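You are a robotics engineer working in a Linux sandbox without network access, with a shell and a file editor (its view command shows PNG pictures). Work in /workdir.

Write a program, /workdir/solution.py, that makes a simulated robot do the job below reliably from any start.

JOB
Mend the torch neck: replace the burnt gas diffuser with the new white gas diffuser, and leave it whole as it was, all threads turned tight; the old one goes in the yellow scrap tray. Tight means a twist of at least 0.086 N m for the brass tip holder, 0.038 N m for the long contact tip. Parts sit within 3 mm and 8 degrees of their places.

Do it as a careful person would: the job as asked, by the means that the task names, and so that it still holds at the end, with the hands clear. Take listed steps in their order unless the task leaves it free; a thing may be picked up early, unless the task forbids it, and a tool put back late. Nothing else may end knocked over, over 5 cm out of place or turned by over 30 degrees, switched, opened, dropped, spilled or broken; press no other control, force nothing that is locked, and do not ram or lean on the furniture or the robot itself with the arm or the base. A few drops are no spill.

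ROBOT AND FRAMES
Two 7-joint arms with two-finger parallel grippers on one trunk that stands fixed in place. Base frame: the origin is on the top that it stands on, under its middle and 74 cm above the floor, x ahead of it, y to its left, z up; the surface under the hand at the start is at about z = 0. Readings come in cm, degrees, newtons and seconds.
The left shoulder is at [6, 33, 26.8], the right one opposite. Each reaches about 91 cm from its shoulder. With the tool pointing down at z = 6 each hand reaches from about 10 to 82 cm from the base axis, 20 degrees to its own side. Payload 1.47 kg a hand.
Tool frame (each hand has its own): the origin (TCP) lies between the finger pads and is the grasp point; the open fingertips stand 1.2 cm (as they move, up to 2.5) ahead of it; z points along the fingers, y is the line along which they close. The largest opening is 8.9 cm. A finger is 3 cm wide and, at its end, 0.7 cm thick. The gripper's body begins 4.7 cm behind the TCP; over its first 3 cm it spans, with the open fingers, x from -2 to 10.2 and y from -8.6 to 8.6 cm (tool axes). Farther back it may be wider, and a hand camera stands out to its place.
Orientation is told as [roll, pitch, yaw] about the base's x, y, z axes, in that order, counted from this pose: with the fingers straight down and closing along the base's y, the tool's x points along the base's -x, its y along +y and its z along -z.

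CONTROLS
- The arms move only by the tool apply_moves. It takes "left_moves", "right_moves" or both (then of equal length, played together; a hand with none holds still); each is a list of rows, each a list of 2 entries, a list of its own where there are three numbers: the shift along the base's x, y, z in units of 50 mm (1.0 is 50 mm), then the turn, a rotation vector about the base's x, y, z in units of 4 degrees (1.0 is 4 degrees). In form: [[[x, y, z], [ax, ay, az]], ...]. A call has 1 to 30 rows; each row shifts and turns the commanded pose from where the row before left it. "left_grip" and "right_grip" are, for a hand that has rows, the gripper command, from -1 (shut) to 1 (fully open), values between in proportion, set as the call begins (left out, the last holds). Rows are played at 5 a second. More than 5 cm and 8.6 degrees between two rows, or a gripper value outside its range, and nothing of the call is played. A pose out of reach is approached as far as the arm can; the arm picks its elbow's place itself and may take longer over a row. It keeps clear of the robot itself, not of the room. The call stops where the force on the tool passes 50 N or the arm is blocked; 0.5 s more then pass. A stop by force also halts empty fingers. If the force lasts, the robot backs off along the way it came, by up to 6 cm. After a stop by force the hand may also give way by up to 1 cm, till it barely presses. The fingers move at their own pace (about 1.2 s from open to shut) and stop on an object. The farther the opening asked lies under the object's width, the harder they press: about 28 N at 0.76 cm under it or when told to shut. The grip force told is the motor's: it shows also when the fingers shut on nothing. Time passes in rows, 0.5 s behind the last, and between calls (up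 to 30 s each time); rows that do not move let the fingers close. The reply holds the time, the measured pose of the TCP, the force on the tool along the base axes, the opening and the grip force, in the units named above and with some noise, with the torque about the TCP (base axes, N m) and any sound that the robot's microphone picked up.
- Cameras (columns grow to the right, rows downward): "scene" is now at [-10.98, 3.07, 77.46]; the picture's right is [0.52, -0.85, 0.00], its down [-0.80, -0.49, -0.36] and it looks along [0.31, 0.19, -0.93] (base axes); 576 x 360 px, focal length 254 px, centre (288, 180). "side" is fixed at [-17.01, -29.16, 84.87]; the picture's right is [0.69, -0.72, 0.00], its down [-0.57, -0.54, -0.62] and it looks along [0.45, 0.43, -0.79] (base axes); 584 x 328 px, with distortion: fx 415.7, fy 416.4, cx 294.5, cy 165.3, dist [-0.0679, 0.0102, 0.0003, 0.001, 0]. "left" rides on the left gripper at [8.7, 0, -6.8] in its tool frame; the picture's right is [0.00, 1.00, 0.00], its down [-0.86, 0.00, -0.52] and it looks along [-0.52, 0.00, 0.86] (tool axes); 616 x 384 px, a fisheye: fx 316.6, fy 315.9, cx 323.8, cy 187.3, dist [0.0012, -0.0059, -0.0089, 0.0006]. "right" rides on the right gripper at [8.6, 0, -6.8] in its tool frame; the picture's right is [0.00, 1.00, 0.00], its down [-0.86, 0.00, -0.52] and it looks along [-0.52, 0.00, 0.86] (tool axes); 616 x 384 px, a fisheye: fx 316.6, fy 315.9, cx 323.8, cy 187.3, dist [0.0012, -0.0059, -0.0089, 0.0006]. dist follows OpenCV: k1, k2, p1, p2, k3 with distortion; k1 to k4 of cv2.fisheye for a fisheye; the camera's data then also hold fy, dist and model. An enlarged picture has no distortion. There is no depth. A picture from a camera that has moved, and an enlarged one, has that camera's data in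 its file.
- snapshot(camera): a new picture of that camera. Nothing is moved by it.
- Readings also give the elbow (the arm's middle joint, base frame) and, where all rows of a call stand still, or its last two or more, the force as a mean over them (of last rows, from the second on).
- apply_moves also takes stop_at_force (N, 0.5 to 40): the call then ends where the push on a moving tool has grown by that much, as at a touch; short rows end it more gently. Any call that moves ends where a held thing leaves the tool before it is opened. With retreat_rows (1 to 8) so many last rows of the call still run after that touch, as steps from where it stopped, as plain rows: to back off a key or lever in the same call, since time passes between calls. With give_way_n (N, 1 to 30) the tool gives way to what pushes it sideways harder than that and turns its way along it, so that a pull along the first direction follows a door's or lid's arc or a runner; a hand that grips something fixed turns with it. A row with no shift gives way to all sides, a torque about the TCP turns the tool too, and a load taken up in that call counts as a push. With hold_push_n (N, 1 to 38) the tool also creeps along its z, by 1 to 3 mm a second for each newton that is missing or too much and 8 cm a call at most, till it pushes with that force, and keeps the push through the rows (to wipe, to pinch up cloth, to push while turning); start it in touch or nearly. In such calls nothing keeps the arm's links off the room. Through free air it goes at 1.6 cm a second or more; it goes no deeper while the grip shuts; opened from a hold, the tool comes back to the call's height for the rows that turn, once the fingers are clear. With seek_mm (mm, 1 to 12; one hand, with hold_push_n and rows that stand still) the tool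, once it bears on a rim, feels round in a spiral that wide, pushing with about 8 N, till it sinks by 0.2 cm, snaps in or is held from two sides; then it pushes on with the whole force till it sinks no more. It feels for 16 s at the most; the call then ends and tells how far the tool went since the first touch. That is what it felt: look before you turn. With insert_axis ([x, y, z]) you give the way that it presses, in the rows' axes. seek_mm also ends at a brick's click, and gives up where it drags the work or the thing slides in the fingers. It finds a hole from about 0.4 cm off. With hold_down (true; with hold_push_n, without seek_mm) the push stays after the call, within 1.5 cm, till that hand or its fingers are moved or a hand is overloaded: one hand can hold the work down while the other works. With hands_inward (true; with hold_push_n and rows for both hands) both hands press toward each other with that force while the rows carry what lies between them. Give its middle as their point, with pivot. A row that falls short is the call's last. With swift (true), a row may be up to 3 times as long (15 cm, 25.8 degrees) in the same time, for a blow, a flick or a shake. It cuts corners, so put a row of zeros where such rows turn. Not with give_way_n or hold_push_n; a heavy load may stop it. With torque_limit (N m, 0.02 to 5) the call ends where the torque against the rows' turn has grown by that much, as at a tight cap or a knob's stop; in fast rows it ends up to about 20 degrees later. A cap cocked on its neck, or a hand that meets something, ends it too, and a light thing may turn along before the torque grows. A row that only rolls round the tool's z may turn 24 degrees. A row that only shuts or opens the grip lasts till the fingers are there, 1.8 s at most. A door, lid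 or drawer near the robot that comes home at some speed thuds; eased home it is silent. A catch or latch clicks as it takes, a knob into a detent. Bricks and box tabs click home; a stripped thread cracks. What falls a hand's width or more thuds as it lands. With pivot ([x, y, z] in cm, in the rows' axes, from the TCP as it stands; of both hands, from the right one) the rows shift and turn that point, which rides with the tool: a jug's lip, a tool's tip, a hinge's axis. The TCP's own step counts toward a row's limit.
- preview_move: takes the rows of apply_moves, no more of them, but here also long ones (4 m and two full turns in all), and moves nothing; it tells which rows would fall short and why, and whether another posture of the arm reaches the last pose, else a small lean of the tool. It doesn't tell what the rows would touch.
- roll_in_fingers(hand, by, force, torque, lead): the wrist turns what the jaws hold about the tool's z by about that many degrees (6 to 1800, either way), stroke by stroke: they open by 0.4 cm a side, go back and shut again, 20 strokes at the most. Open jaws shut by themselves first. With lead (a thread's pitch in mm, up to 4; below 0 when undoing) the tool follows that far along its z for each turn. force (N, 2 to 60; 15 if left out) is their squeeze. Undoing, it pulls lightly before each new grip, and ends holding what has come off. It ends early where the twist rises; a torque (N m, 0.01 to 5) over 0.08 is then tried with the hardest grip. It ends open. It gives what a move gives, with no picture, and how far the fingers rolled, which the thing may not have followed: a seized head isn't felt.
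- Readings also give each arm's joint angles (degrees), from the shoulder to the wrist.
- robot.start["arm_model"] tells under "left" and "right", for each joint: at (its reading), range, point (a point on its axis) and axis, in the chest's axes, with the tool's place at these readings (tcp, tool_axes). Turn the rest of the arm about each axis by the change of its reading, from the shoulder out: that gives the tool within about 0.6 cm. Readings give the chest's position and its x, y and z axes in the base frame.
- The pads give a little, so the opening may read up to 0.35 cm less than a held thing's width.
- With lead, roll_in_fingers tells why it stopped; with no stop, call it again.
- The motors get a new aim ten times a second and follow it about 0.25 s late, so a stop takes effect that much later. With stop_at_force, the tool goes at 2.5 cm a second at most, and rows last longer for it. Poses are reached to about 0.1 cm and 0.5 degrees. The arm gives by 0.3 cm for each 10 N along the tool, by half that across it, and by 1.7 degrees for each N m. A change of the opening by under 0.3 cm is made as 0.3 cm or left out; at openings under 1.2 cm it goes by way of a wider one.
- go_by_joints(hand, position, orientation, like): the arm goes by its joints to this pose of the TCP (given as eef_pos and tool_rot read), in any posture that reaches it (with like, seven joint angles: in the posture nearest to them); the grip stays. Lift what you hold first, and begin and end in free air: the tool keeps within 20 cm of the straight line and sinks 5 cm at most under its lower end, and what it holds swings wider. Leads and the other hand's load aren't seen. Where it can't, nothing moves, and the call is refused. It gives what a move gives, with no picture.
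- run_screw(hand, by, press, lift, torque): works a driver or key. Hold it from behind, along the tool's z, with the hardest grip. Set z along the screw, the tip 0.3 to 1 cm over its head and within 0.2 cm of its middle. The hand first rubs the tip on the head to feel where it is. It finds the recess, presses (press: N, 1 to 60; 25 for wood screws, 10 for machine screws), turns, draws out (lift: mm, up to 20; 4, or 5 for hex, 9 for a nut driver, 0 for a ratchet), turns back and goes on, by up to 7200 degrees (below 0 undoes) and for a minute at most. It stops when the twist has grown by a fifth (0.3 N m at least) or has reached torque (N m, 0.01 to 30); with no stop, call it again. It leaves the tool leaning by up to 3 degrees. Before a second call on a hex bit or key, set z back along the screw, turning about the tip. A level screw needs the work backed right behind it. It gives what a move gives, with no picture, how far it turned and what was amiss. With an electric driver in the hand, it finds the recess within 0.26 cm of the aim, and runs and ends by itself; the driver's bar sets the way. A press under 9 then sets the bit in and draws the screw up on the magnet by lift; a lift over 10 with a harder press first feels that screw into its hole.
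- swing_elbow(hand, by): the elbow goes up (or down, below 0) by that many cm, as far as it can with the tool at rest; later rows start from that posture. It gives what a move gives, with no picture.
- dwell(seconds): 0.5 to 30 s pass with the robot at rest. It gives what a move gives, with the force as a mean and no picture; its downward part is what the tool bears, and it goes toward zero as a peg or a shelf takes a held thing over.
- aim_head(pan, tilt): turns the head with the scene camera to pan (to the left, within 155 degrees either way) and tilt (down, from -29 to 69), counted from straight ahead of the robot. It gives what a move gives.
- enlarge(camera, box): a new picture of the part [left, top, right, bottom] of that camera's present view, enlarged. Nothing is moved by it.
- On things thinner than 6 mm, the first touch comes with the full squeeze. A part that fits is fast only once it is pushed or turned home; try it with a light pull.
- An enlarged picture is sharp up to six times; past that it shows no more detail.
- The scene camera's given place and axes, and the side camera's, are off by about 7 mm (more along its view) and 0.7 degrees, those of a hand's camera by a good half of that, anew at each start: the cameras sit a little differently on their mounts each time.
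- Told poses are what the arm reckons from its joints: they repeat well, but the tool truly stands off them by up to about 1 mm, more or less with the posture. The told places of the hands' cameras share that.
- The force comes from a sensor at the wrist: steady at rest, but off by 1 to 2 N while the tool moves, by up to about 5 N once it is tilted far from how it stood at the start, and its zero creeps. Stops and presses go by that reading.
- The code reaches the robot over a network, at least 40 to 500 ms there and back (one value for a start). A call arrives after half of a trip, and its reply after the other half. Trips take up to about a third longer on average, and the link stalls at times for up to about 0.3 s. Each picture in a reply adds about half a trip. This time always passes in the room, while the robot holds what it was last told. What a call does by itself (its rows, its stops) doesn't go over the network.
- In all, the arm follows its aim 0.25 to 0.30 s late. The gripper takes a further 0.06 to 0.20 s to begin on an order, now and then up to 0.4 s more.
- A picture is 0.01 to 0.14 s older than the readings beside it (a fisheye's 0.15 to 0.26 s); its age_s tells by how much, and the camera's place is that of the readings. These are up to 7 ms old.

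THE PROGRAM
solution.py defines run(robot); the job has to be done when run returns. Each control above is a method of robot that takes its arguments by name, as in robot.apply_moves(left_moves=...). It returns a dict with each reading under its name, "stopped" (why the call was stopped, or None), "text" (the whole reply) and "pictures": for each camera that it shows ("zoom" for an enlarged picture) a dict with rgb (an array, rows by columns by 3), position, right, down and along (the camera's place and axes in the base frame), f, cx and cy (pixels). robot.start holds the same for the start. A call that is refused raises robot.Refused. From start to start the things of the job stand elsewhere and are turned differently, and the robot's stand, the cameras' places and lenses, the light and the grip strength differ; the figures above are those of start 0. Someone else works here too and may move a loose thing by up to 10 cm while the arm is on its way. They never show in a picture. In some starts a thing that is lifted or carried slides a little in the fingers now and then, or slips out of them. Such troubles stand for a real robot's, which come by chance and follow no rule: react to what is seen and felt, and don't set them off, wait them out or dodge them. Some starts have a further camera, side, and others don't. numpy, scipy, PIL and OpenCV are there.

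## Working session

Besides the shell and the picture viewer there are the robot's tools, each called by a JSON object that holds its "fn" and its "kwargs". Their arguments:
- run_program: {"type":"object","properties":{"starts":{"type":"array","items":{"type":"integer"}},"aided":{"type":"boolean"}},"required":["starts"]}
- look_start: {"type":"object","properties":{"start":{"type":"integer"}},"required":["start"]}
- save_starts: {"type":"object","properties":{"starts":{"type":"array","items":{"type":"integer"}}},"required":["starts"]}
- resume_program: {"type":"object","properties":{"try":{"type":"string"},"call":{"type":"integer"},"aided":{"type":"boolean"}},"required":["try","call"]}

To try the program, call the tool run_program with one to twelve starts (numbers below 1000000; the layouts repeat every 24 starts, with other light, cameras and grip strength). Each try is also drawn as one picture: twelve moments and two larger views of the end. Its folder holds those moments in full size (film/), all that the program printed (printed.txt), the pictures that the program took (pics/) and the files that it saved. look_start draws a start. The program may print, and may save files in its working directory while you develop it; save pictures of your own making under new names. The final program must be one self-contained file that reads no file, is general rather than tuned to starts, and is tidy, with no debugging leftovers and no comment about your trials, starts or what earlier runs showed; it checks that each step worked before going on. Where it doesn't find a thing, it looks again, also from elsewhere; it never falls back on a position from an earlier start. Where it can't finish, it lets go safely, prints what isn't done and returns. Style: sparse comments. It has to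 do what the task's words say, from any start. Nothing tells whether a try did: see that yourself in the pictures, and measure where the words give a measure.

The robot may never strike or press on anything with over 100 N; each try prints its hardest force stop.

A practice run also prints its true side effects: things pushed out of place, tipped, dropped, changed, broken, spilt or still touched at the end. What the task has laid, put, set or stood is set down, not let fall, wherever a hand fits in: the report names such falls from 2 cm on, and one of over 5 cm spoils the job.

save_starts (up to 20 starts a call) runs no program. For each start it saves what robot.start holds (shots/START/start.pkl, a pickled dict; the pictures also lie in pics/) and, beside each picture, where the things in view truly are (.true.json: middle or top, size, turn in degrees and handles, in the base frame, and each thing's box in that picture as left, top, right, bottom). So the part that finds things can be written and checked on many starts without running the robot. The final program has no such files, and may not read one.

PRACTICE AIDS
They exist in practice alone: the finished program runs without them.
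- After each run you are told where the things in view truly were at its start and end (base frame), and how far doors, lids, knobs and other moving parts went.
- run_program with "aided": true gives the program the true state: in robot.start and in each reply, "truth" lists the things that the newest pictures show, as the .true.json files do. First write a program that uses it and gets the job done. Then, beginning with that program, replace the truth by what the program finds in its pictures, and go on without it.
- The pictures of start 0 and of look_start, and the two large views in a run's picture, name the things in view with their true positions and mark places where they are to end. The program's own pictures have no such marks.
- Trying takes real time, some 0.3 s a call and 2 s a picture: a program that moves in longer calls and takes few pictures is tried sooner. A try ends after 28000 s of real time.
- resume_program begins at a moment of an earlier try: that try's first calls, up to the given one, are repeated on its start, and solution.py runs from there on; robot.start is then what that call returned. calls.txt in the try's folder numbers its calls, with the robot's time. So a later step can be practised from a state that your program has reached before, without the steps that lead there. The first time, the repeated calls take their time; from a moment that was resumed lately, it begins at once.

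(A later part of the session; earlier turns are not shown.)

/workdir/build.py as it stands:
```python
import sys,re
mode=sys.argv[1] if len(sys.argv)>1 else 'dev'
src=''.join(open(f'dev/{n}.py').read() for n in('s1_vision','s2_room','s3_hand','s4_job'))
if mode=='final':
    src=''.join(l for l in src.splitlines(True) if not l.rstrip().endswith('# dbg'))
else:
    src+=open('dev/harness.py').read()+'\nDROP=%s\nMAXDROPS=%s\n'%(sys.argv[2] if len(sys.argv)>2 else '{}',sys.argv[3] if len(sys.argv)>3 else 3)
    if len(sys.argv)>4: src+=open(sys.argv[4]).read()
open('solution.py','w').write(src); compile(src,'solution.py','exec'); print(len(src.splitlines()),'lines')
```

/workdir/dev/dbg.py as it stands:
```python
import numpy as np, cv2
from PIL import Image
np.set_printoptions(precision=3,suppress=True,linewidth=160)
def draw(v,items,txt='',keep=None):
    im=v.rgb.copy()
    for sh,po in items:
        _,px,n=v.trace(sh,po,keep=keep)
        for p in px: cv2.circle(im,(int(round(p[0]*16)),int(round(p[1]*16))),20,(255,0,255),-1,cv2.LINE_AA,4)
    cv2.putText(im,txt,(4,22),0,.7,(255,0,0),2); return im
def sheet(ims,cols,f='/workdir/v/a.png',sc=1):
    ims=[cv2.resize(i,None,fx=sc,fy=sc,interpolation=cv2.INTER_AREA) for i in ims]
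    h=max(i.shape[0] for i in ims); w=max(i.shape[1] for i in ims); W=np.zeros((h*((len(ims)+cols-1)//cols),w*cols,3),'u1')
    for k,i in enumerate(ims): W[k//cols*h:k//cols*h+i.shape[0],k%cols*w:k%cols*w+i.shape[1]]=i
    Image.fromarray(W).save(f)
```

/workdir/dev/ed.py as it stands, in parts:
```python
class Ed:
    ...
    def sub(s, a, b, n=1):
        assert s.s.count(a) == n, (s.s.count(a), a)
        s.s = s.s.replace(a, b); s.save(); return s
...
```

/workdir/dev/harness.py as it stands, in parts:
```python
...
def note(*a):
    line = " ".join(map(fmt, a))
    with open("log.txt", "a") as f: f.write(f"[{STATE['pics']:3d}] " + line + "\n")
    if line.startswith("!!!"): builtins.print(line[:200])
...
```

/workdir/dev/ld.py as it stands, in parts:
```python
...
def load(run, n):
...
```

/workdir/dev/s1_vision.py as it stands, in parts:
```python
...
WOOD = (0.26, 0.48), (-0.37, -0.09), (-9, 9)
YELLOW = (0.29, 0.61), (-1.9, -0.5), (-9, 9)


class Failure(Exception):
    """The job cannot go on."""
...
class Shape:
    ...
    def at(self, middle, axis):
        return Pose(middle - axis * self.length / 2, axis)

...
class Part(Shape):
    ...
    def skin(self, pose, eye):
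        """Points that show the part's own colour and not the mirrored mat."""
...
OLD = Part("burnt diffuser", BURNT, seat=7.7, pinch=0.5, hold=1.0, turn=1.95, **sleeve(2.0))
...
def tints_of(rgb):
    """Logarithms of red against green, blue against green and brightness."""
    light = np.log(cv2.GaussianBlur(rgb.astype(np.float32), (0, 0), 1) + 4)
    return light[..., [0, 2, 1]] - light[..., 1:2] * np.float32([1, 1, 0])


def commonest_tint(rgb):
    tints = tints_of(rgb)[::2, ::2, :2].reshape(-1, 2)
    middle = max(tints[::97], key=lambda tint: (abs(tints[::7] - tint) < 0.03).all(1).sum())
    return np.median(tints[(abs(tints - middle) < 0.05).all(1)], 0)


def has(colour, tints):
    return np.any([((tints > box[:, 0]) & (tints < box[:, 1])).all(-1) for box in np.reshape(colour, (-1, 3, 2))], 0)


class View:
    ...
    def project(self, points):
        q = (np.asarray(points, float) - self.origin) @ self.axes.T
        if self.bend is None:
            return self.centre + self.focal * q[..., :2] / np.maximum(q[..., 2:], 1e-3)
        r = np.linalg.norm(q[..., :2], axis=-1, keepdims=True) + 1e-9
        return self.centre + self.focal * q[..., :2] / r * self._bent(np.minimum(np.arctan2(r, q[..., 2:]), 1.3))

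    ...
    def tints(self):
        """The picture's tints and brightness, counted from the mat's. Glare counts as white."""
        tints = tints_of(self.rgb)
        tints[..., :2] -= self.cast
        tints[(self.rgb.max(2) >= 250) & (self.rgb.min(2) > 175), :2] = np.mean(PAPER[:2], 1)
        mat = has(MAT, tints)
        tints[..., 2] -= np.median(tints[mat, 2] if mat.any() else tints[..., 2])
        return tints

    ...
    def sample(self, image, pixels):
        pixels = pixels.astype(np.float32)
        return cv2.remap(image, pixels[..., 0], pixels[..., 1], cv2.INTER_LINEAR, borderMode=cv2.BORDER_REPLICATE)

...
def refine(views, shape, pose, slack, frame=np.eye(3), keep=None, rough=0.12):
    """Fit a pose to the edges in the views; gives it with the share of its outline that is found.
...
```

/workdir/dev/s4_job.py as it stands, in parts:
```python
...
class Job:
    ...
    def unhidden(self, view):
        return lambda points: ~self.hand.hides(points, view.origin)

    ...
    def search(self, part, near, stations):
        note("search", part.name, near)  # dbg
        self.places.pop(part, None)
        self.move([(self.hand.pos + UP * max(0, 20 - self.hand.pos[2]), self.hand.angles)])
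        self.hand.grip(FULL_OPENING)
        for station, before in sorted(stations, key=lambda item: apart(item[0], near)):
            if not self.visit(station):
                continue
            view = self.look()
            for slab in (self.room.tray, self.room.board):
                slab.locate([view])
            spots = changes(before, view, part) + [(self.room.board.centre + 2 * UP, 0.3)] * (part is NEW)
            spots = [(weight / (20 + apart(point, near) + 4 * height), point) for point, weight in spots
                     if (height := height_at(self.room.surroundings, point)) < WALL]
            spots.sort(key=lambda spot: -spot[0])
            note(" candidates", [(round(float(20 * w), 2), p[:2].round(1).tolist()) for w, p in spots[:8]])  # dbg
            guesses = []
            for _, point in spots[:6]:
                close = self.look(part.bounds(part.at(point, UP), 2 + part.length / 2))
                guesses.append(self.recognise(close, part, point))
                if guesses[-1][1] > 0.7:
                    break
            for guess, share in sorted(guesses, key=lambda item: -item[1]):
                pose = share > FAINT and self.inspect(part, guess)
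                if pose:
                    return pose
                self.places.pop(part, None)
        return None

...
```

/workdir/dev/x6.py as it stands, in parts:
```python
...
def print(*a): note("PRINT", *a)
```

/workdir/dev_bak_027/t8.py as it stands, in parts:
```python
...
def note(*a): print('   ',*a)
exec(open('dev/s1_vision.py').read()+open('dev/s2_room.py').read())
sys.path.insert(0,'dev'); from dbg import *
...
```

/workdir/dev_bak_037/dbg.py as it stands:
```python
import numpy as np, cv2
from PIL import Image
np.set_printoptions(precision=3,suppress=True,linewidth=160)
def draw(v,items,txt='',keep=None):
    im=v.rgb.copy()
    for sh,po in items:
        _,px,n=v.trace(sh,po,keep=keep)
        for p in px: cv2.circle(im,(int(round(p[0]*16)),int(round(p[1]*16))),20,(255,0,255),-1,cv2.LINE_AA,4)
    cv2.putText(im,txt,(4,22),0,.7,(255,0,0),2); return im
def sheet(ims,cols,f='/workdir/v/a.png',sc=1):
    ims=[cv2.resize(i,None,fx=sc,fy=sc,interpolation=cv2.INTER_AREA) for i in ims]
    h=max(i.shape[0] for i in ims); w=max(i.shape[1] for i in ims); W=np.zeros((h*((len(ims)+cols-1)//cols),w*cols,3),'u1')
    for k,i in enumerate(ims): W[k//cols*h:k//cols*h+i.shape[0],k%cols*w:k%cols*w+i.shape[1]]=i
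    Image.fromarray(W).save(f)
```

```bash
cd /workdir && f=$(find runs/037_start51 -name log.txt) && grep -n "== put the burnt" $f && awk '/== put the burnt/{p=1} p' $f | head -60 | cut -c1-200; cat dev/t1.py; cat dev/t6.py; cat dev/ld.py
```

```text
51:[ 22] == put the burnt diffuser in the tray 276.10
[ 22] == put the burnt diffuser in the tray 276.10
[ 23]   on neck burnt diffuser [-0.024 -0.011  0.008] [-0.    -0.001  1.   ] 0.70 1.00
[ 23]    found burnt diffuser [24.5, 8.0, 8.7] [-0.04  0.07  0.01] tilt 0 0
[ 23]   closed burnt diffuser 1.96 [-0.2 -0.3 -0.1]
[ 24]   held burnt diffuser [-0.024  0.092  0.018] [-0.003 -0.001 -1.   ] 0.77 | [-0.036  0.094  0.029] [-0.003 -0.001 -1.   ] 0.85
[ 24]    held-vs-truth [-0.01  0.05  0.02] tilt 0 0.20
[ 24]   set down burnt diffuser [ 0.212  0.17  -0.022] [0.2 0.  0.5]
[ 25] slab yellow tray [(array([23.627, -8.088, 87.96 ,  0.657]), np.float64(1.2))]
[ 26]   inspect burnt diffuser [23.942 -7.934  0.4  ] 0.00 0.00
[ 26]   recognise burnt diffuser [23.942 -7.934  1.4  ] [24.6 -8.  -0.6]^[0. 0. 1.] 0.00 0.00
[ 26] search burnt diffuser [23.942 -7.934  0.4  ]
[ 27] slab yellow tray [(array([23.718, -8.191, 88.048,  0.663]), np.float64(0.27))]
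[ 27] slab spares board [(array([25.746, 25.919, 11.793,  0.677]), np.float64(0.1))]
[ 27]  candidates [(0.6, [23.9, -8.0]), (0.14, [25.8, 8.9]), (0.11, [51.9, -26.2]), (0.11, [37.4, -36.8]), (0.1, [27.5, 13.4]), (0.02, [55.5, -47.5]), (0.02, [51.8, 61.6])]
[ 28]   recognise burnt diffuser [23.89  -8.047  1.   ] [23.84 -7.85  0.55]^[-0.  0.  1.] 0.76 1.00
[ 29]   recognise burnt diffuser [23.837 -7.852  1.549] [24.59 -7.93 -0.6 ]^[0. 0. 1.] 0.00 0.00
[ 30] slab yellow tray [(array([23.699, -8.13 , 88.195,  0.654]), np.float64(0.27))]
[ 30] slab spares board []
[ 30]  candidates [(0.69, [23.7, -7.6]), (0.1, [24.4, 12.4]), (0.1, [37.7, -37.4]), (0.09, [39.6, -24.6]), (0.08, [50.7, -24.7])]
[ 31]   recognise burnt diffuser [23.743 -7.55   1.   ] [23.87 -8.02  0.79]^[-0.  0.  1.] 0.85 1.00
[ 32]   recognise burnt diffuser [23.868 -8.015  1.793] [24.78 -8.12 -0.6 ]^[0. 0. 1.] 0.00 0.00
[ 33] slab yellow tray [(array([23.792, -8.212, 87.837,  0.655]), np.float64(0.31))]
[ 33] slab spares board [(array([25.739, 25.823, 11.617,  0.688]), np.float64(0.07))]
[ 33]  candidates [(0.74, [23.9, -8.3]), (0.16, [25.5, 8.1]), (0.11, [37.6, -36.5]), (0.07, [40.5, -31.2]), (0.06, [51.6, -26.3]), (0.05, [36.5, -22.7]), (0.02, [2.2, -64.6])]
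[ 34]   recognise burnt diffuser [23.924 -8.283  1.   ] [23.89 -7.8   0.45]^[-0.  0.  1.] 0.82 1.00
[ 35]   inspect burnt diffuser [23.894 -7.799  0.446] 0.00 0.00
[ 35]   recognise burnt diffuser [23.893 -7.796  1.446] [24.58 -7.87 -0.6 ]^[0. 0. 1.] 0.00 0.00
[ 36] slab yellow tray []
[ 36] slab spares board []
[ 36]  candidates [(0.13, [37.9, -37.2]), (0.1, [37.8, -21.1]), (0.09, [37.3, -25.5]), (0.07, [50.6, -24.2])]
[ 37]   recognise burnt diffuser [ 37.855 -37.205   1.   ] [ 37.96 -37.14  -1.  ]^[0. 0. 1.] 0.00 0.00
[ 38]   recognise burnt diffuser [ 37.761 -21.091   1.   ] [ 37.87 -20.62  -1.  ]^[0. 0. 1.] 0.00 0.00
[ 39]   recognise burnt diffuser [ 37.324 -25.526   1.   ] [ 37.42 -25.17  -1.  ]^[0. 0. 1.] 0.00 0.00
[ 40]   recognise burnt diffuser [ 50.591 -24.24    1.   ] [ 51.02 -23.85  -1.  ]^[0. 0. 1.] 0.00 0.00
[ 40] search burnt diffuser [23.942 -7.934  0.4  ]
[ 41] slab yellow tray [(array([23.711, -8.166, 88.088,  0.662]), np.float64(0.24))]
[ 41] slab spares board [(array([25.742, 25.916, 11.812,  0.678]), np.float64(0.1))]
[ 41]  candidates [(0.66, [23.8, -8.0]), (0.2, [25.9, 8.9]), (0.11, [37.4, -36.9]), (0.1, [27.6, 13.6]), (0.07, [51.8, -26.0])]
[ 42]   recognise burnt diffuser [23.814 -7.954  1.   ] [23.81 -7.81  0.77]^[-0.  0.  1.] 0.77 1.00
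[ 43]   recognise burnt diffuser [23.806 -7.808  1.769] [24.7  -7.89 -0.6 ]^[0. 0. 1.] 0.00 0.00
[ 44] slab yellow tray [(array([23.683, -8.12 , 88.244,  0.654]), np.float64(0.29))]
[ 44] slab spares board []
[ 44]  candidates [(0.73, [23.8, -7.7]), (0.11, [38.0, -36.9]), (0.1, [24.3, 13.0]), (0.09, [39.5, -24.7]), (0.07, [50.6, -24.8])]
[ 45]   recognise burnt diffuser [23.766 -7.66   1.   ] [23.85 -8.03  0.82]^[-0.01  0.    1.  ] 0.84 1.00
[ 46]   recognise burnt diffuser [23.842 -8.025  1.821] [24.77 -8.13 -0.6 ]^[0. 0. 1.] 0.00 0.08
[ 47] slab yellow tray [(array([23.81 , -8.171, 87.785,  0.655]), np.float64(0.31))]
[ 47] slab spares board [(array([25.76 , 25.822, 11.857,  0.689]), np.float64(0.06))]
[ 47]  candidates [(0.73, [23.9, -8.2]), (0.17, [24.3, 7.5]), (0.11, [37.4, -36.2]), (0.07, [51.7, -26.6]), (0.06, [40.6, -31.6]), (0.05, [36.6, -22.8]), (0.02, [-0.1, -67.3])]
[ 48]   recognise burnt diffuser [23.911 -8.186  1.   ] [23.8  -7.46  1.11]^[-0.01  0.05  1.  ] 0.83 1.00
[ 49]   recognise burnt diffuser [23.79  -7.407  2.11 ] [24.9  -7.51 -0.6 ]^[0. 0. 1.] 0.00 0.08
[ 50] slab yellow tray []
[ 50] slab spares board []
[ 50]  candidates [(0.12, [37.7, -37.2]), (0.1, [37.7, -21.1]), (0.09, [37.4, -25.6]), (0.07, [51.2, -23.9])]
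[ 51]   recognise burnt diffuser [ 37.703 -37.218   1.   ] [ 37.81 -37.15  -1.  ]^[0. 0. 1.] 0.00 0.00
[ 52]   recognise burnt diffuser [ 37.677 -21.065   1.   ] [ 37.78 -20.59  -1.  ]^[0. 0. 1.] 0.00 0.00
[ 53]   recognise burnt diffuser [ 37.4   -25.631   1.   ] [ 37.5  -25.27  -1.  ]^[0. 0. 1.] 0.00 0.00
[ 54]   recognise burnt diffuser [ 51.161 -23.886   1.   ] [ 51.6  -23.49  -1.  ]^[0. 0. 1.] 0.00 0.00
[ 55]   on neck burnt diffuser None None 0 None
[ 56] slab yellow tray [(array([23.728, -8.215, 88.   ,  0.663]), np.float64(0.27))]
[ 56] Traceback (most recent call last):
from ld import *
ims=[]
for a in sys.argv[2:]:
    run,n=a.split(':'); n=int(n); run=run if '_' in run else last.split('_')[0]+'_start'+run; last=run
    v,j,m=load(run,n); items=[]
    for l in open(f'runs/{run}/log.txt'):
        k=re.match(r'\[ *%d\] +(recognise|two views) ([a-z ]+?) (?:\[.*?\] )?\[([^\]]*)\]\^\[([^\]]*)\] ([0-9.]+)'%n,l)
        if k:
            P={p.name:p for p in(S.NOZZLE,S.HOLDER,S.WASHER,S.OLD,S.NEW)}
            items=[(P[k[2]],S.Pose(np.array(k[3].split(),float),S.unit(np.array(k[4].split(),float))))]; sh=k[5]
    ims.append(draw(v,items,f'{run[4:]} {n} {sh if items else ""}'))
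sheet(ims,int(sys.argv[1]),sc=float(__import__('os').environ.get('SC',.6)))
from ld import *
import time,os
ims=[];R={}
P={p.name:p for p in(S.NOZZLE,S.HOLDER,S.WASHER,S.OLD,S.NEW)}
for a in sys.argv[2:]:
    run,n=a.split(':'); n=int(n); run=run if '_' in run else last.split('_')[0]+'_start'+run; last=run
    v,j,m=load(run,n)
    if run not in R: R[run]=room(run)
    j.room=R[run]
    for l in open(f'runs/{run}/log.txt'):
        k=re.match(r'\[ *%d\] +recognise ([a-z ]+?) \[(.*?)\]'%n,l)
        if k:
            part=P[k[1]]; t=time.time(); pose,sh=j.recognise(v,part,np.array(k[2].split(),float)); t=time.time()-t
            tr=m['truth'].get(S.NAMES[part.name]); c=pose.foot+pose.axis*(0.8 if part is S.HOLDER else part.length/2)
            print(run[4:],n,part.name,f'{sh:.2f} {v.likeness(part,pose):.2f} {t:.1f}s',tr and (c-tr[0]).round(1),tr and tr[1],round(np.degrees(np.arccos(pose.axis[2]))))
            ims.append(draw(v,[(part,pose)] if sh else [],f'{run[4:]} {n} {sh:.2f}')); break
sheet(ims,int(sys.argv[1]),sc=float(os.environ.get('SC',.5)))
import sys, glob, json, pickle, re, numpy as np
sys.path[:0] = ['/workdir', '/workdir/dev']
from PIL import Image
import solution as S
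from dbg import draw, sheet
S.note = lambda *a: None
class FakeHand(S.Hand):
    def __init__(s, m): s.m = m
    pos = property(lambda s: s.m['pos']); rot = property(lambda s: s.m['rot']); opening = property(lambda s: s.m['opening'])
def metas(run):
    out = {}
    try:
        with open(f'/workdir/runs/{run}/looks.pkl', 'rb') as f:
            while True:
                m = pickle.load(f); out[m['n']] = m
    except (EOFError, FileNotFoundError): pass
    return out
def load(run, n):
    fs = sorted((f for f in glob.glob(f'/workdir/runs/{run}/pics/*.png') if '/000_' not in f), key=lambda f: int(f.split('/')[-1].split('_')[0]))
    f = fs[n - 1]; p = json.load(open(f[:-3] + 'json')); p['rgb'] = np.array(Image.open(f).convert('RGB')); p['position'] = np.array(p['position'])
    m = metas(run).get(n)
    if m is None:
        x = np.array(re.search(r'mount \[(.*)\]', open(f'/workdir/runs/{run}/log.txt').read())[1].split(), float)
        m = dict(mount=x[:6], neck=np.r_[x[6:], 0], pos=np.array([0, 0, 99.]), rot=S.rotation([0, 0, 0]), opening=8)
    job = S.Job.__new__(S.Job); job.hand = FakeHand(m); job.neck = m['neck']; job.places = {}; job.mount = m['mount']
    if run not in CAST: CAST[run] = S.commonest_tint(np.array(Image.open(fs[0]).convert('RGB')))
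    job.cast = CAST[run]
    return S.View(p, m['mount'], job.cast), job, m
CAST = {}
def room(run):
    r = S.Room(); vs = [load(run, n)[0] for n in (1, 2, 3, 4)]
    m = metas(run)
    if m:
        for v in vs: v.remount(m[max(m)]['mount'])
    return r if r.survey(vs) else None
```

```bash
cd /workdir && cat > dev/t12.py <<'E'
from ld import *
run='037_start51'
ims=[]
for n in (26,28,29,35):
    v,j,m=load(run,n)
    tr=m['truth'].get('burnt gas diffuser')
    pose=S.OLD.at(np.array([23.9,-8.0,1.4]),S.UP)
    px=v.project(S.OLD.skin(pose,v.origin))
    t=v.sample(v.tints,px[None])[0]
    print(n,tr,np.percentile(t,[10,50,90],axis=0).round(2).T.tolist(),v.cast, np.median(v.sample(v.rgb,px[None])[0],0), S.has(S.MAT,v.tints).mean())
    print('  refine',S.refine([v],S.OLD,pose,(.3,.3,.02,0,0,0),keep=j.unhidden(v)))
    ims.append(draw(v,[],f'{n}'))
sheet(ims,4,sc=.6)
E
python3 dev/t12.py
```

```text
26 ([23.9, -8.0, 1.4], 0, -121.0) [[0.35, 0.36, 0.37], [-0.02, -0.01, 0.0], [2.69, 2.81, 2.86]] [-0.205 -0.111] [107.5  92.5  81.5] 5.2707033226513745e-06
  refine (Pose(foot=array([23.885, -7.914,  0.4  ]), axis=array([0., 0., 1.])), 0.8964014649391174)
28 ([23.9, -8.0, 1.4], 0, -121.0) [[0.36, 0.37, 0.38], [-0.03, -0.02, -0.01], [-0.4, -0.24, -0.21]] [-0.205 -0.111] [121.  100.5  86.5] 0.29618190251307136
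  refine (Pose(foot=array([23.862, -7.863,  0.401]), axis=array([0., 0., 1.])), 0.7599595785140991)
29 ([23.9, -8.0, 1.4], 0, -121.0) [[0.35, 0.36, 0.38], [-0.03, -0.02, -0.0], [2.56, 2.6, 2.64]] [-0.205 -0.111] [111.  94.  82.] 1.0541406645302749e-05
  refine (Pose(foot=array([23.874, -7.921,  0.399]), axis=array([0., 0., 1.])), 0.9064151644706726)
35 ([23.9, -8.0, 1.4], 0, -121.0) [[0.36, 0.37, 0.38], [-0.03, -0.01, 0.0], [2.52, 2.55, 2.6]] [-0.205 -0.111] [105.   87.5  77. ] 5.2707033226513745e-06
  refine (Pose(foot=array([23.902, -7.904,  0.404]), axis=array([0., 0., 1.])), 0.8908804655075073)
```

View /workdir/v/a.png

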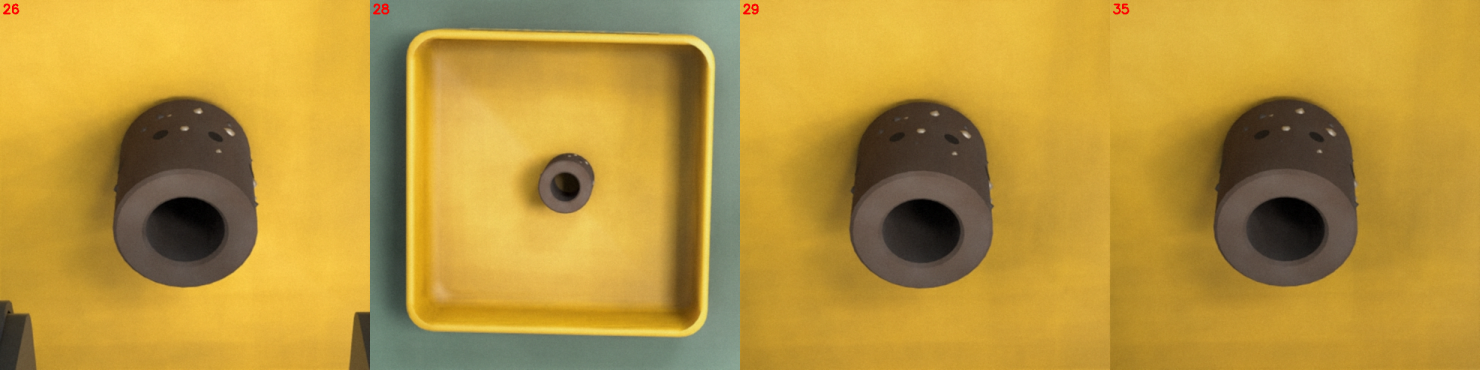

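```bash
cd /workdir && cat > dev/t13.py <<'E'
from ld import *
from multiprocessing import Pool
def one(run):
    out=[]
    fs=sorted((f for f in glob.glob(f'/workdir/runs/{run}/pics/*.png') if '/000_' not in f), key=lambda f: int(f.split('/')[-1].split('_')[0]))
    cast=None
    for n,f in enumerate(fs,1):
        rgb=np.array(Image.open(f).convert('RGB'))
        if cast is None: cast=S.commonest_tint(rgb)
        t=S.tints_of(rgb)[::2,::2]; t[...,:2]-=cast
        mat=S.has(S.MAT,t)
        out.append((run,n,mat.mean(),np.median(t[mat,2]) if mat.any() else np.nan,np.median(t[...,2])))
    return out
runs=[r.split('/')[-1] for r in sorted(glob.glob('/workdir/runs/03[3-7]_*'))]
with Pool(4) as p: R=p.map(one,runs)
for r in R:
    a=np.array([x[2:] for x in r]); base=a[0,1]
    big=a[:,0]>0.1
    print(r[0][0],f'base {base:.2f} big: {np.min(a[big,1]-base):.2f}..{np.max(a[big,1]-base):.2f} small:',[(x[1],round(float(x[2]),3),round(float(x[3]-base),1),round(float(x[4]-base),1)) for x in r if x[2]<=0.1][:7])
E
nproc; python3 dev/t13.py | cut -c1-230
```

```text
2
033_start24 base 4.68 big: -0.02..0.59 small: [(26, 0.0, -2.7, 0.5), (29, 0.0, -2.9, 0.4), (32, 0.0, -3.0, 0.5), (40, 0.0, -2.6, 0.5), (43, 0.0, nan, 0.5), (46, 0.0, -3.0, 0.5), (56, 0.0, -2.7, 0.5)]
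033_start27 base 4.72 big: -0.00..0.59 small: [(27, 0.0, -0.3, 0.4), (28, 0.001, 0.1, 0.4), (29, 0.0, nan, 0.4), (30, 0.0, nan, -0.1), (41, 0.077, 0.1, 0.5), (44, 0.009, -0.5, -0.1), (48, 0.0, nan, -0.7)]
033_start28 base 4.65 big: -0.03..0.60 small: [(32, 0.053, 0.3, 0.1), (33, 0.001, -0.5, -0.1), (34, 0.0, nan, -0.5), (36, 0.0, nan, 0.5), (37, 0.0, nan, 0.6), (38, 0.0, nan, 0.6), (39, 0.0, nan, 0.2)]
033_start29 base 4.81 big: -0.06..0.49 small: [(31, 0.0, nan, -0.7), (33, 0.0, nan, 0.4), (34, 0.0, nan, 0.4), (35, 0.0, nan, 0.3), (36, 0.0, nan, 0.1)]
033_start32 base 4.65 big: -0.23..0.48 small: [(34, 0.0, nan, -0.6), (36, 0.0, nan, 0.2), (37, 0.005, 0.1, 0.2), (38, 0.0, nan, 0.4), (39, 0.0, nan, 0.4), (40, 0.0, nan, 0.2)]
033_start33 base 4.58 big: 0.00..0.58 small: [(35, 0.0, nan, -0.4), (37, 0.0, nan, 0.4), (38, 0.0, nan, 0.5), (39, 0.0, nan, 0.5), (40, 0.0, nan, 0.2)]
033_start34 base 4.51 big: 0.00..0.69 small: []
033_start35 base 4.75 big: -0.03..0.48 small: []Traceback (most recent call last):
  File "/workdir/dev/t13.py", line 17, in <module>
    a=np.array([x[2:] for x in r]); base=a[0,1]
                                         ~^^^^^
IndexError: too many indices for array: array is 1-dimensional, but 2 were indexed
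```

```bash
cd /workdir && cat > dev/t13.py <<'E'
from ld import *
from multiprocessing import Pool
def one(run):
    out=[]
    fs=sorted((f for f in glob.glob(f'/workdir/runs/{run}/pics/*.png') if '/000_' not in f), key=lambda f: int(f.split('/')[-1].split('_')[0]))
    cast=None
    for n,f in enumerate(fs,1):
        rgb=np.array(Image.open(f).convert('RGB'))
        if cast is None: cast=S.commonest_tint(rgb)[:2]
        t=S.tints_of(rgb)[::2,::2]; t[...,:2]-=cast
        mat=S.has(S.MAT,t)
        out.append((run,n,mat.mean(),np.median(t[mat,2]) if mat.any() else np.nan,np.median(t[...,2]),'zoom' in f))
    return out
runs=[r.split('/')[-1] for r in sorted(glob.glob('/workdir/runs/03[3-7]_*'))]
with Pool(2) as p: R=p.map(one,runs)
for r in R:
    if len(r)<20: continue
    a=np.array([x[2:] for x in r],float); base=a[0,1]
    big=(a[:,0]>0.1)&(a[:,3]>0); mid=(a[:,0]<=0.1)&(a[:,0]>0.0005)
    print(r[0][0],f'base {base:.2f} zoom:',np.percentile(a[big,1]-base,[0,10,50,90,100]).round(2),'mid',np.sort(a[mid,1]-base).round(1)[:5], 'bad',int(((a[:,1]-base)<-1).sum()))
E
python3 dev/t13.py | cut -c1-200; cat dev/t11.py
```

```text
033_start24 base 4.68 zoom: [0.13 0.24 0.37 0.49 0.59] mid [] bad 7
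033_start27 base 4.72 zoom: [0.09 0.18 0.34 0.48 0.59] mid [-0.5  0.1  0.1] bad 0
033_start28 base 4.65 zoom: [0.17 0.27 0.4  0.55 0.6 ] mid [-0.5  0.3] bad 0
033_start29 base 4.81 zoom: [-0.06  0.04  0.22  0.38  0.49] mid [] bad 0
033_start32 base 4.65 zoom: [-0.23  0.12  0.28  0.41  0.48] mid [0.1] bad 0
033_start33 base 4.58 zoom: [0.04 0.21 0.36 0.51 0.58] mid [] bad 0
035_start34 base 4.53 zoom: [-0.26  0.24  0.42  0.54  0.67] mid [-0.4 -0.3] bad 0
035_start35 base 4.74 zoom: [0.01 0.12 0.29 0.39 0.47] mid [0.1 0.2 0.2 0.2 0.5] bad 0
035_start38 base 4.76 zoom: [-0.06  0.07  0.24  0.41  0.53] mid [-0.5 -0.2  0.1] bad 0
035_start39 base 4.85 zoom: [0.08 0.13 0.3  0.43 0.5 ] mid [] bad 0
035_start40 base 4.72 zoom: [-0.1   0.06  0.2   0.34  0.43] mid [] bad 0
035_start42 base 4.83 zoom: [-0.19 -0.    0.1   0.21  0.28] mid [-0.7 -0.3 -0.2  0.2] bad 0
035_start43 base 4.66 zoom: [-0.03  0.2   0.34  0.58  0.63] mid [] bad 0
035_start45 base 4.73 zoom: [-0.21  0.16  0.27  0.48  0.57] mid [] bad 6
035_start46 base 4.59 zoom: [0.12 0.24 0.46 0.59 0.67] mid [-0.1 -0.1  0.2  0.5] bad 0
035_start47 base 4.71 zoom: [-0.31  0.09  0.23  0.45  0.58] mid [] bad 1
036_start48 base 4.69 zoom: [-0.25  0.02  0.24  0.44  0.5 ] mid [-0.6 -0.6 -0.5 -0.5 -0.5] bad 0
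036_start49 base 4.68 zoom: [-0.15  0.19  0.34  0.51  0.62] mid [-0.6 -0.5 -0.5 -0.4 -0.4] bad 0
036_start58 base 4.75 zoom: [-0.06  0.12  0.27  0.43  0.61] mid [-0.7 -0.7 -0.5 -0.4 -0.1] bad 2
036_start71 base 4.76 zoom: [-0.28  0.08  0.24  0.41  0.49] mid [-0.5 -0.5 -0.4 -0.3 -0. ] bad 0
037_start50 base 4.81 zoom: [-0.5   0.09  0.21  0.38  0.55] mid [] bad 0
037_start51 base 4.59 zoom: [0.22 0.3  0.42 0.56 0.61] mid [] bad 6
037_start52 base 4.73 zoom: [-0.04  0.17  0.27  0.45  0.51] mid [0.3] bad 0
037_start53 base 4.79 zoom: [-0.11  0.11  0.25  0.4   0.51] mid [0.1 0.3 0.3] bad 2
037_start54 base 4.62 zoom: [-0.05  0.2   0.33  0.51  0.64] mid [-0.1] bad 0
037_start55 base 4.70 zoom: [-0.03  0.18  0.36  0.5   0.61] mid [0.4] bad 0
037_start56 base 4.88 zoom: [-0.25  0.12  0.23  0.41  0.53] mid [-0.2  0. ] bad 0
037_start57 base 4.68 zoom: [0.16 0.26 0.36 0.55 0.61] mid [] bad 0
from ld import *
import os, collections
from multiprocessing import Pool
P={p.name:p for p in(S.NOZZLE,S.HOLDER,S.WASHER,S.OLD,S.NEW)}
def work(run):
    import cv2; cv2.setNumThreads(1)
    R=room(run); out=[]; M=metas(run)
    if R is None: return out
    L=[]
    for l in open(f'runs/{run}/log.txt'):
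        k=re.match(r'\[ *(\d+)\] +recognise ([a-z ]+?) \[(.*?)\] \[(.*?)\]\^\[(.*?)\] ([\d.]+)',l)
        if k: L.append(k)
    for k in L[::int(os.environ.get('EV',3))]:
        n=int(k[1]); v,j,m=load(run,n); j.room=R; part=P[k[2]]; pt=np.array(k[3].split(),float)
        tr=m['truth'].get(S.NAMES[part.name])
        if not tr: continue
        def err(pose): return np.linalg.norm(pose.foot+pose.axis*(0.8 if part is S.HOLDER else part.length/2)-tr[0])
        old=S.Pose(np.array(k[4].split(),float),np.array(k[5].split(),float))
        pose,sh=j.recognise(v,part,pt)
        out.append((run,n,part.name,S.apart(pt,tr[0])<2+part.length/3,err(old),float(k[6]),err(pose),sh))
    return out
if __name__=='__main__':
    res=sum(Pool(int(os.environ.get('NP',4))).map(work,sys.argv[1:]),[])
    C=collections.Counter()
    for run,n,name,near,e0,s0,e1,s1 in res:
        f=lambda e,s:('good' if e<1 else 'wrong') if s>.4 else 'none'
        C[name,bool(near),f(e0,s0),f(e1,s1)]+=1
        if near and f(e1,s1)!='good': print(run,n,name,round(e0,1),s0,round(e1,1),round(s1,2))
    for k in sorted(C): print(k,C[k])
```

```bash
cd /workdir && python3 - <<'E'
import sys; sys.path.insert(0,'dev')
from ed import Ed
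e=Ed('s1_vision.py')
e.sub('''    tints = tints_of(rgb)[::2, ::2, :2].reshape(-1, 2)
    middle = max(tints[::97], key=lambda tint: (abs(tints[::7] - tint) < 0.03).all(1).sum())
    return np.median(tints[(abs(tints - middle) < 0.05).all(1)], 0)
''','''    tints = tints_of(rgb)[::2, ::2].reshape(-1, 3)
    hues = tints[:, :2]
    middle = max(hues[::97], key=lambda hue: (abs(hues[::7] - hue) < 0.03).all(1).sum())
    return np.median(tints[(abs(hues - middle) < 0.05).all(1)], 0)
''')
e.sub('''        tints = tints_of(self.rgb)
        tints[..., :2] -= self.cast
''','''        tints = tints_of(self.rgb) - self.cast
''')
e.sub('''        tints[..., 2] -= np.median(tints[mat, 2] if mat.any() else tints[..., 2])
''','''        tints[..., 2] -= np.median(tints[mat, 2]) if mat.mean() > 0.1 else CLOSE_UP_GAIN
''')
e.sub('''YELLOW = (0.29, 0.61), (-1.9, -0.5), (-9, 9)
''','''YELLOW = (0.29, 0.61), (-1.9, -0.5), (-9, 9)
# The middle of the fisheye's picture, where close-ups come from, is brighter than the whole.
CLOSE_UP_GAIN = 0.3
''')
e=Ed('s4_job.py')
e.sub('''        note("search", part.name, near)  # dbg
        self.places.pop(part, None)
''','''        note("search", part.name, near)  # dbg
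        self.places.pop(part, None)
        self.lost_at = near
''')
E
cat dev/ed.py; python3 build.py dev "{}" 0; python3 dev/t12.py | cut -c1-150; time NP=2 EV=2 python3 dev/t11.py 033_start24 033_start27 033_start28 035_start42 035_start45 036_start48 036_start58 037_start51 037_start53
```

```text
class Ed:
    def __init__(s, p): s.p = '/workdir/dev/' + p; s.s = open(s.p).read()
    def sub(s, a, b, n=1):
        assert s.s.count(a) == n, (s.s.count(a), a)
        s.s = s.s.replace(a, b); s.save(); return s
    def between(s, a, b, new):
        assert s.s.count(a) == 1, (s.s.count(a), a)
        i = s.s.index(a); j = s.s.index(b, i + 1); s.s = s.s[:i] + new + s.s[j:]; s.save(); return s
    def save(s): open(s.p, 'w').write(s.s)
1625 lines
26 ([23.9, -8.0, 1.4], 0, -121.0) [[0.35, 0.36, 0.37], [-0.02, -0.01, 0.0], [-0.43, -0.31, -0.26]] [-0.205 -0.111  4.586] [107.5  92.5  81.5] 0.0
  refine (Pose(foot=array([23.885, -7.914,  0.4  ]), axis=array([0., 0., 1.])), 0.8964014649391174)
28 ([23.9, -8.0, 1.4], 0, -121.0) [[0.36, 0.37, 0.38], [-0.03, -0.02, -0.01], [-0.4, -0.24, -0.21]] [-0.205 -0.111  4.586] [121.  100.5  86.5] 0.29618
  refine (Pose(foot=array([23.862, -7.863,  0.401]), axis=array([0., 0., 1.])), 0.7599595785140991)
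29 ([23.9, -8.0, 1.4], 0, -121.0) [[0.35, 0.36, 0.38], [-0.03, -0.02, -0.0], [-0.34, -0.3, -0.26]] [-0.205 -0.111  4.586] [111.  94.  82.] 0.0
  refine (Pose(foot=array([23.874, -7.921,  0.399]), axis=array([0., 0., 1.])), 0.9064151644706726)
35 ([23.9, -8.0, 1.4], 0, -121.0) [[0.36, 0.37, 0.38], [-0.03, -0.01, 0.0], [-0.4, -0.37, -0.32]] [-0.205 -0.111  4.586] [105.   87.5  77. ] 0.0
  refine (Pose(foot=array([23.902, -7.904,  0.404]), axis=array([0., 0., 1.])), 0.8908804655075073)
('burnt diffuser', False, 'none', 'none') 15
('burnt diffuser', True, 'good', 'good') 30
('burnt diffuser', True, 'none', 'good') 14
('new diffuser', False, 'none', 'none') 2
('new diffuser', True, 'good', 'good') 6
('nozzle', False, 'wrong', 'none') 1
('nozzle', True, 'good', 'good') 7
('tip holder', False, 'none', 'none') 1
('tip holder', False, 'wrong', 'none') 3
('tip holder', True, 'good', 'good') 12
('washer', False, 'none', 'none') 4
('washer', True, 'good', 'good') 10
real	0m51.825s
user	1m37.717s
sys	0m0.402s
```

```bash
cd /workdir && python3 build.py final && awk 'length>120' solution.py; grep -n "note(\|dbg\|truth\|open(\|pickle\|traceback" solution.py; grep -n "#" solution.py; python3 -m pyflakes solution.py 2>&1 | head; cp solution.py final_v1.py
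```

```text
1500 lines
15:# A round part's place: the middle of its lower end, and the way to its upper end.
19:# A colour: ranges of log(red / green), log(blue / green) and log(brightness), counted from the green mat's.
31:# The middle of the fisheye's picture, where close-ups come from, is brighter than the whole.
681:    # Looking
938:    # Moving
1046:    # Taking and leaving parts off the neck
1265:    # Work at the neck
1422:    # The steps
python3.13: No module named pyflakes
```

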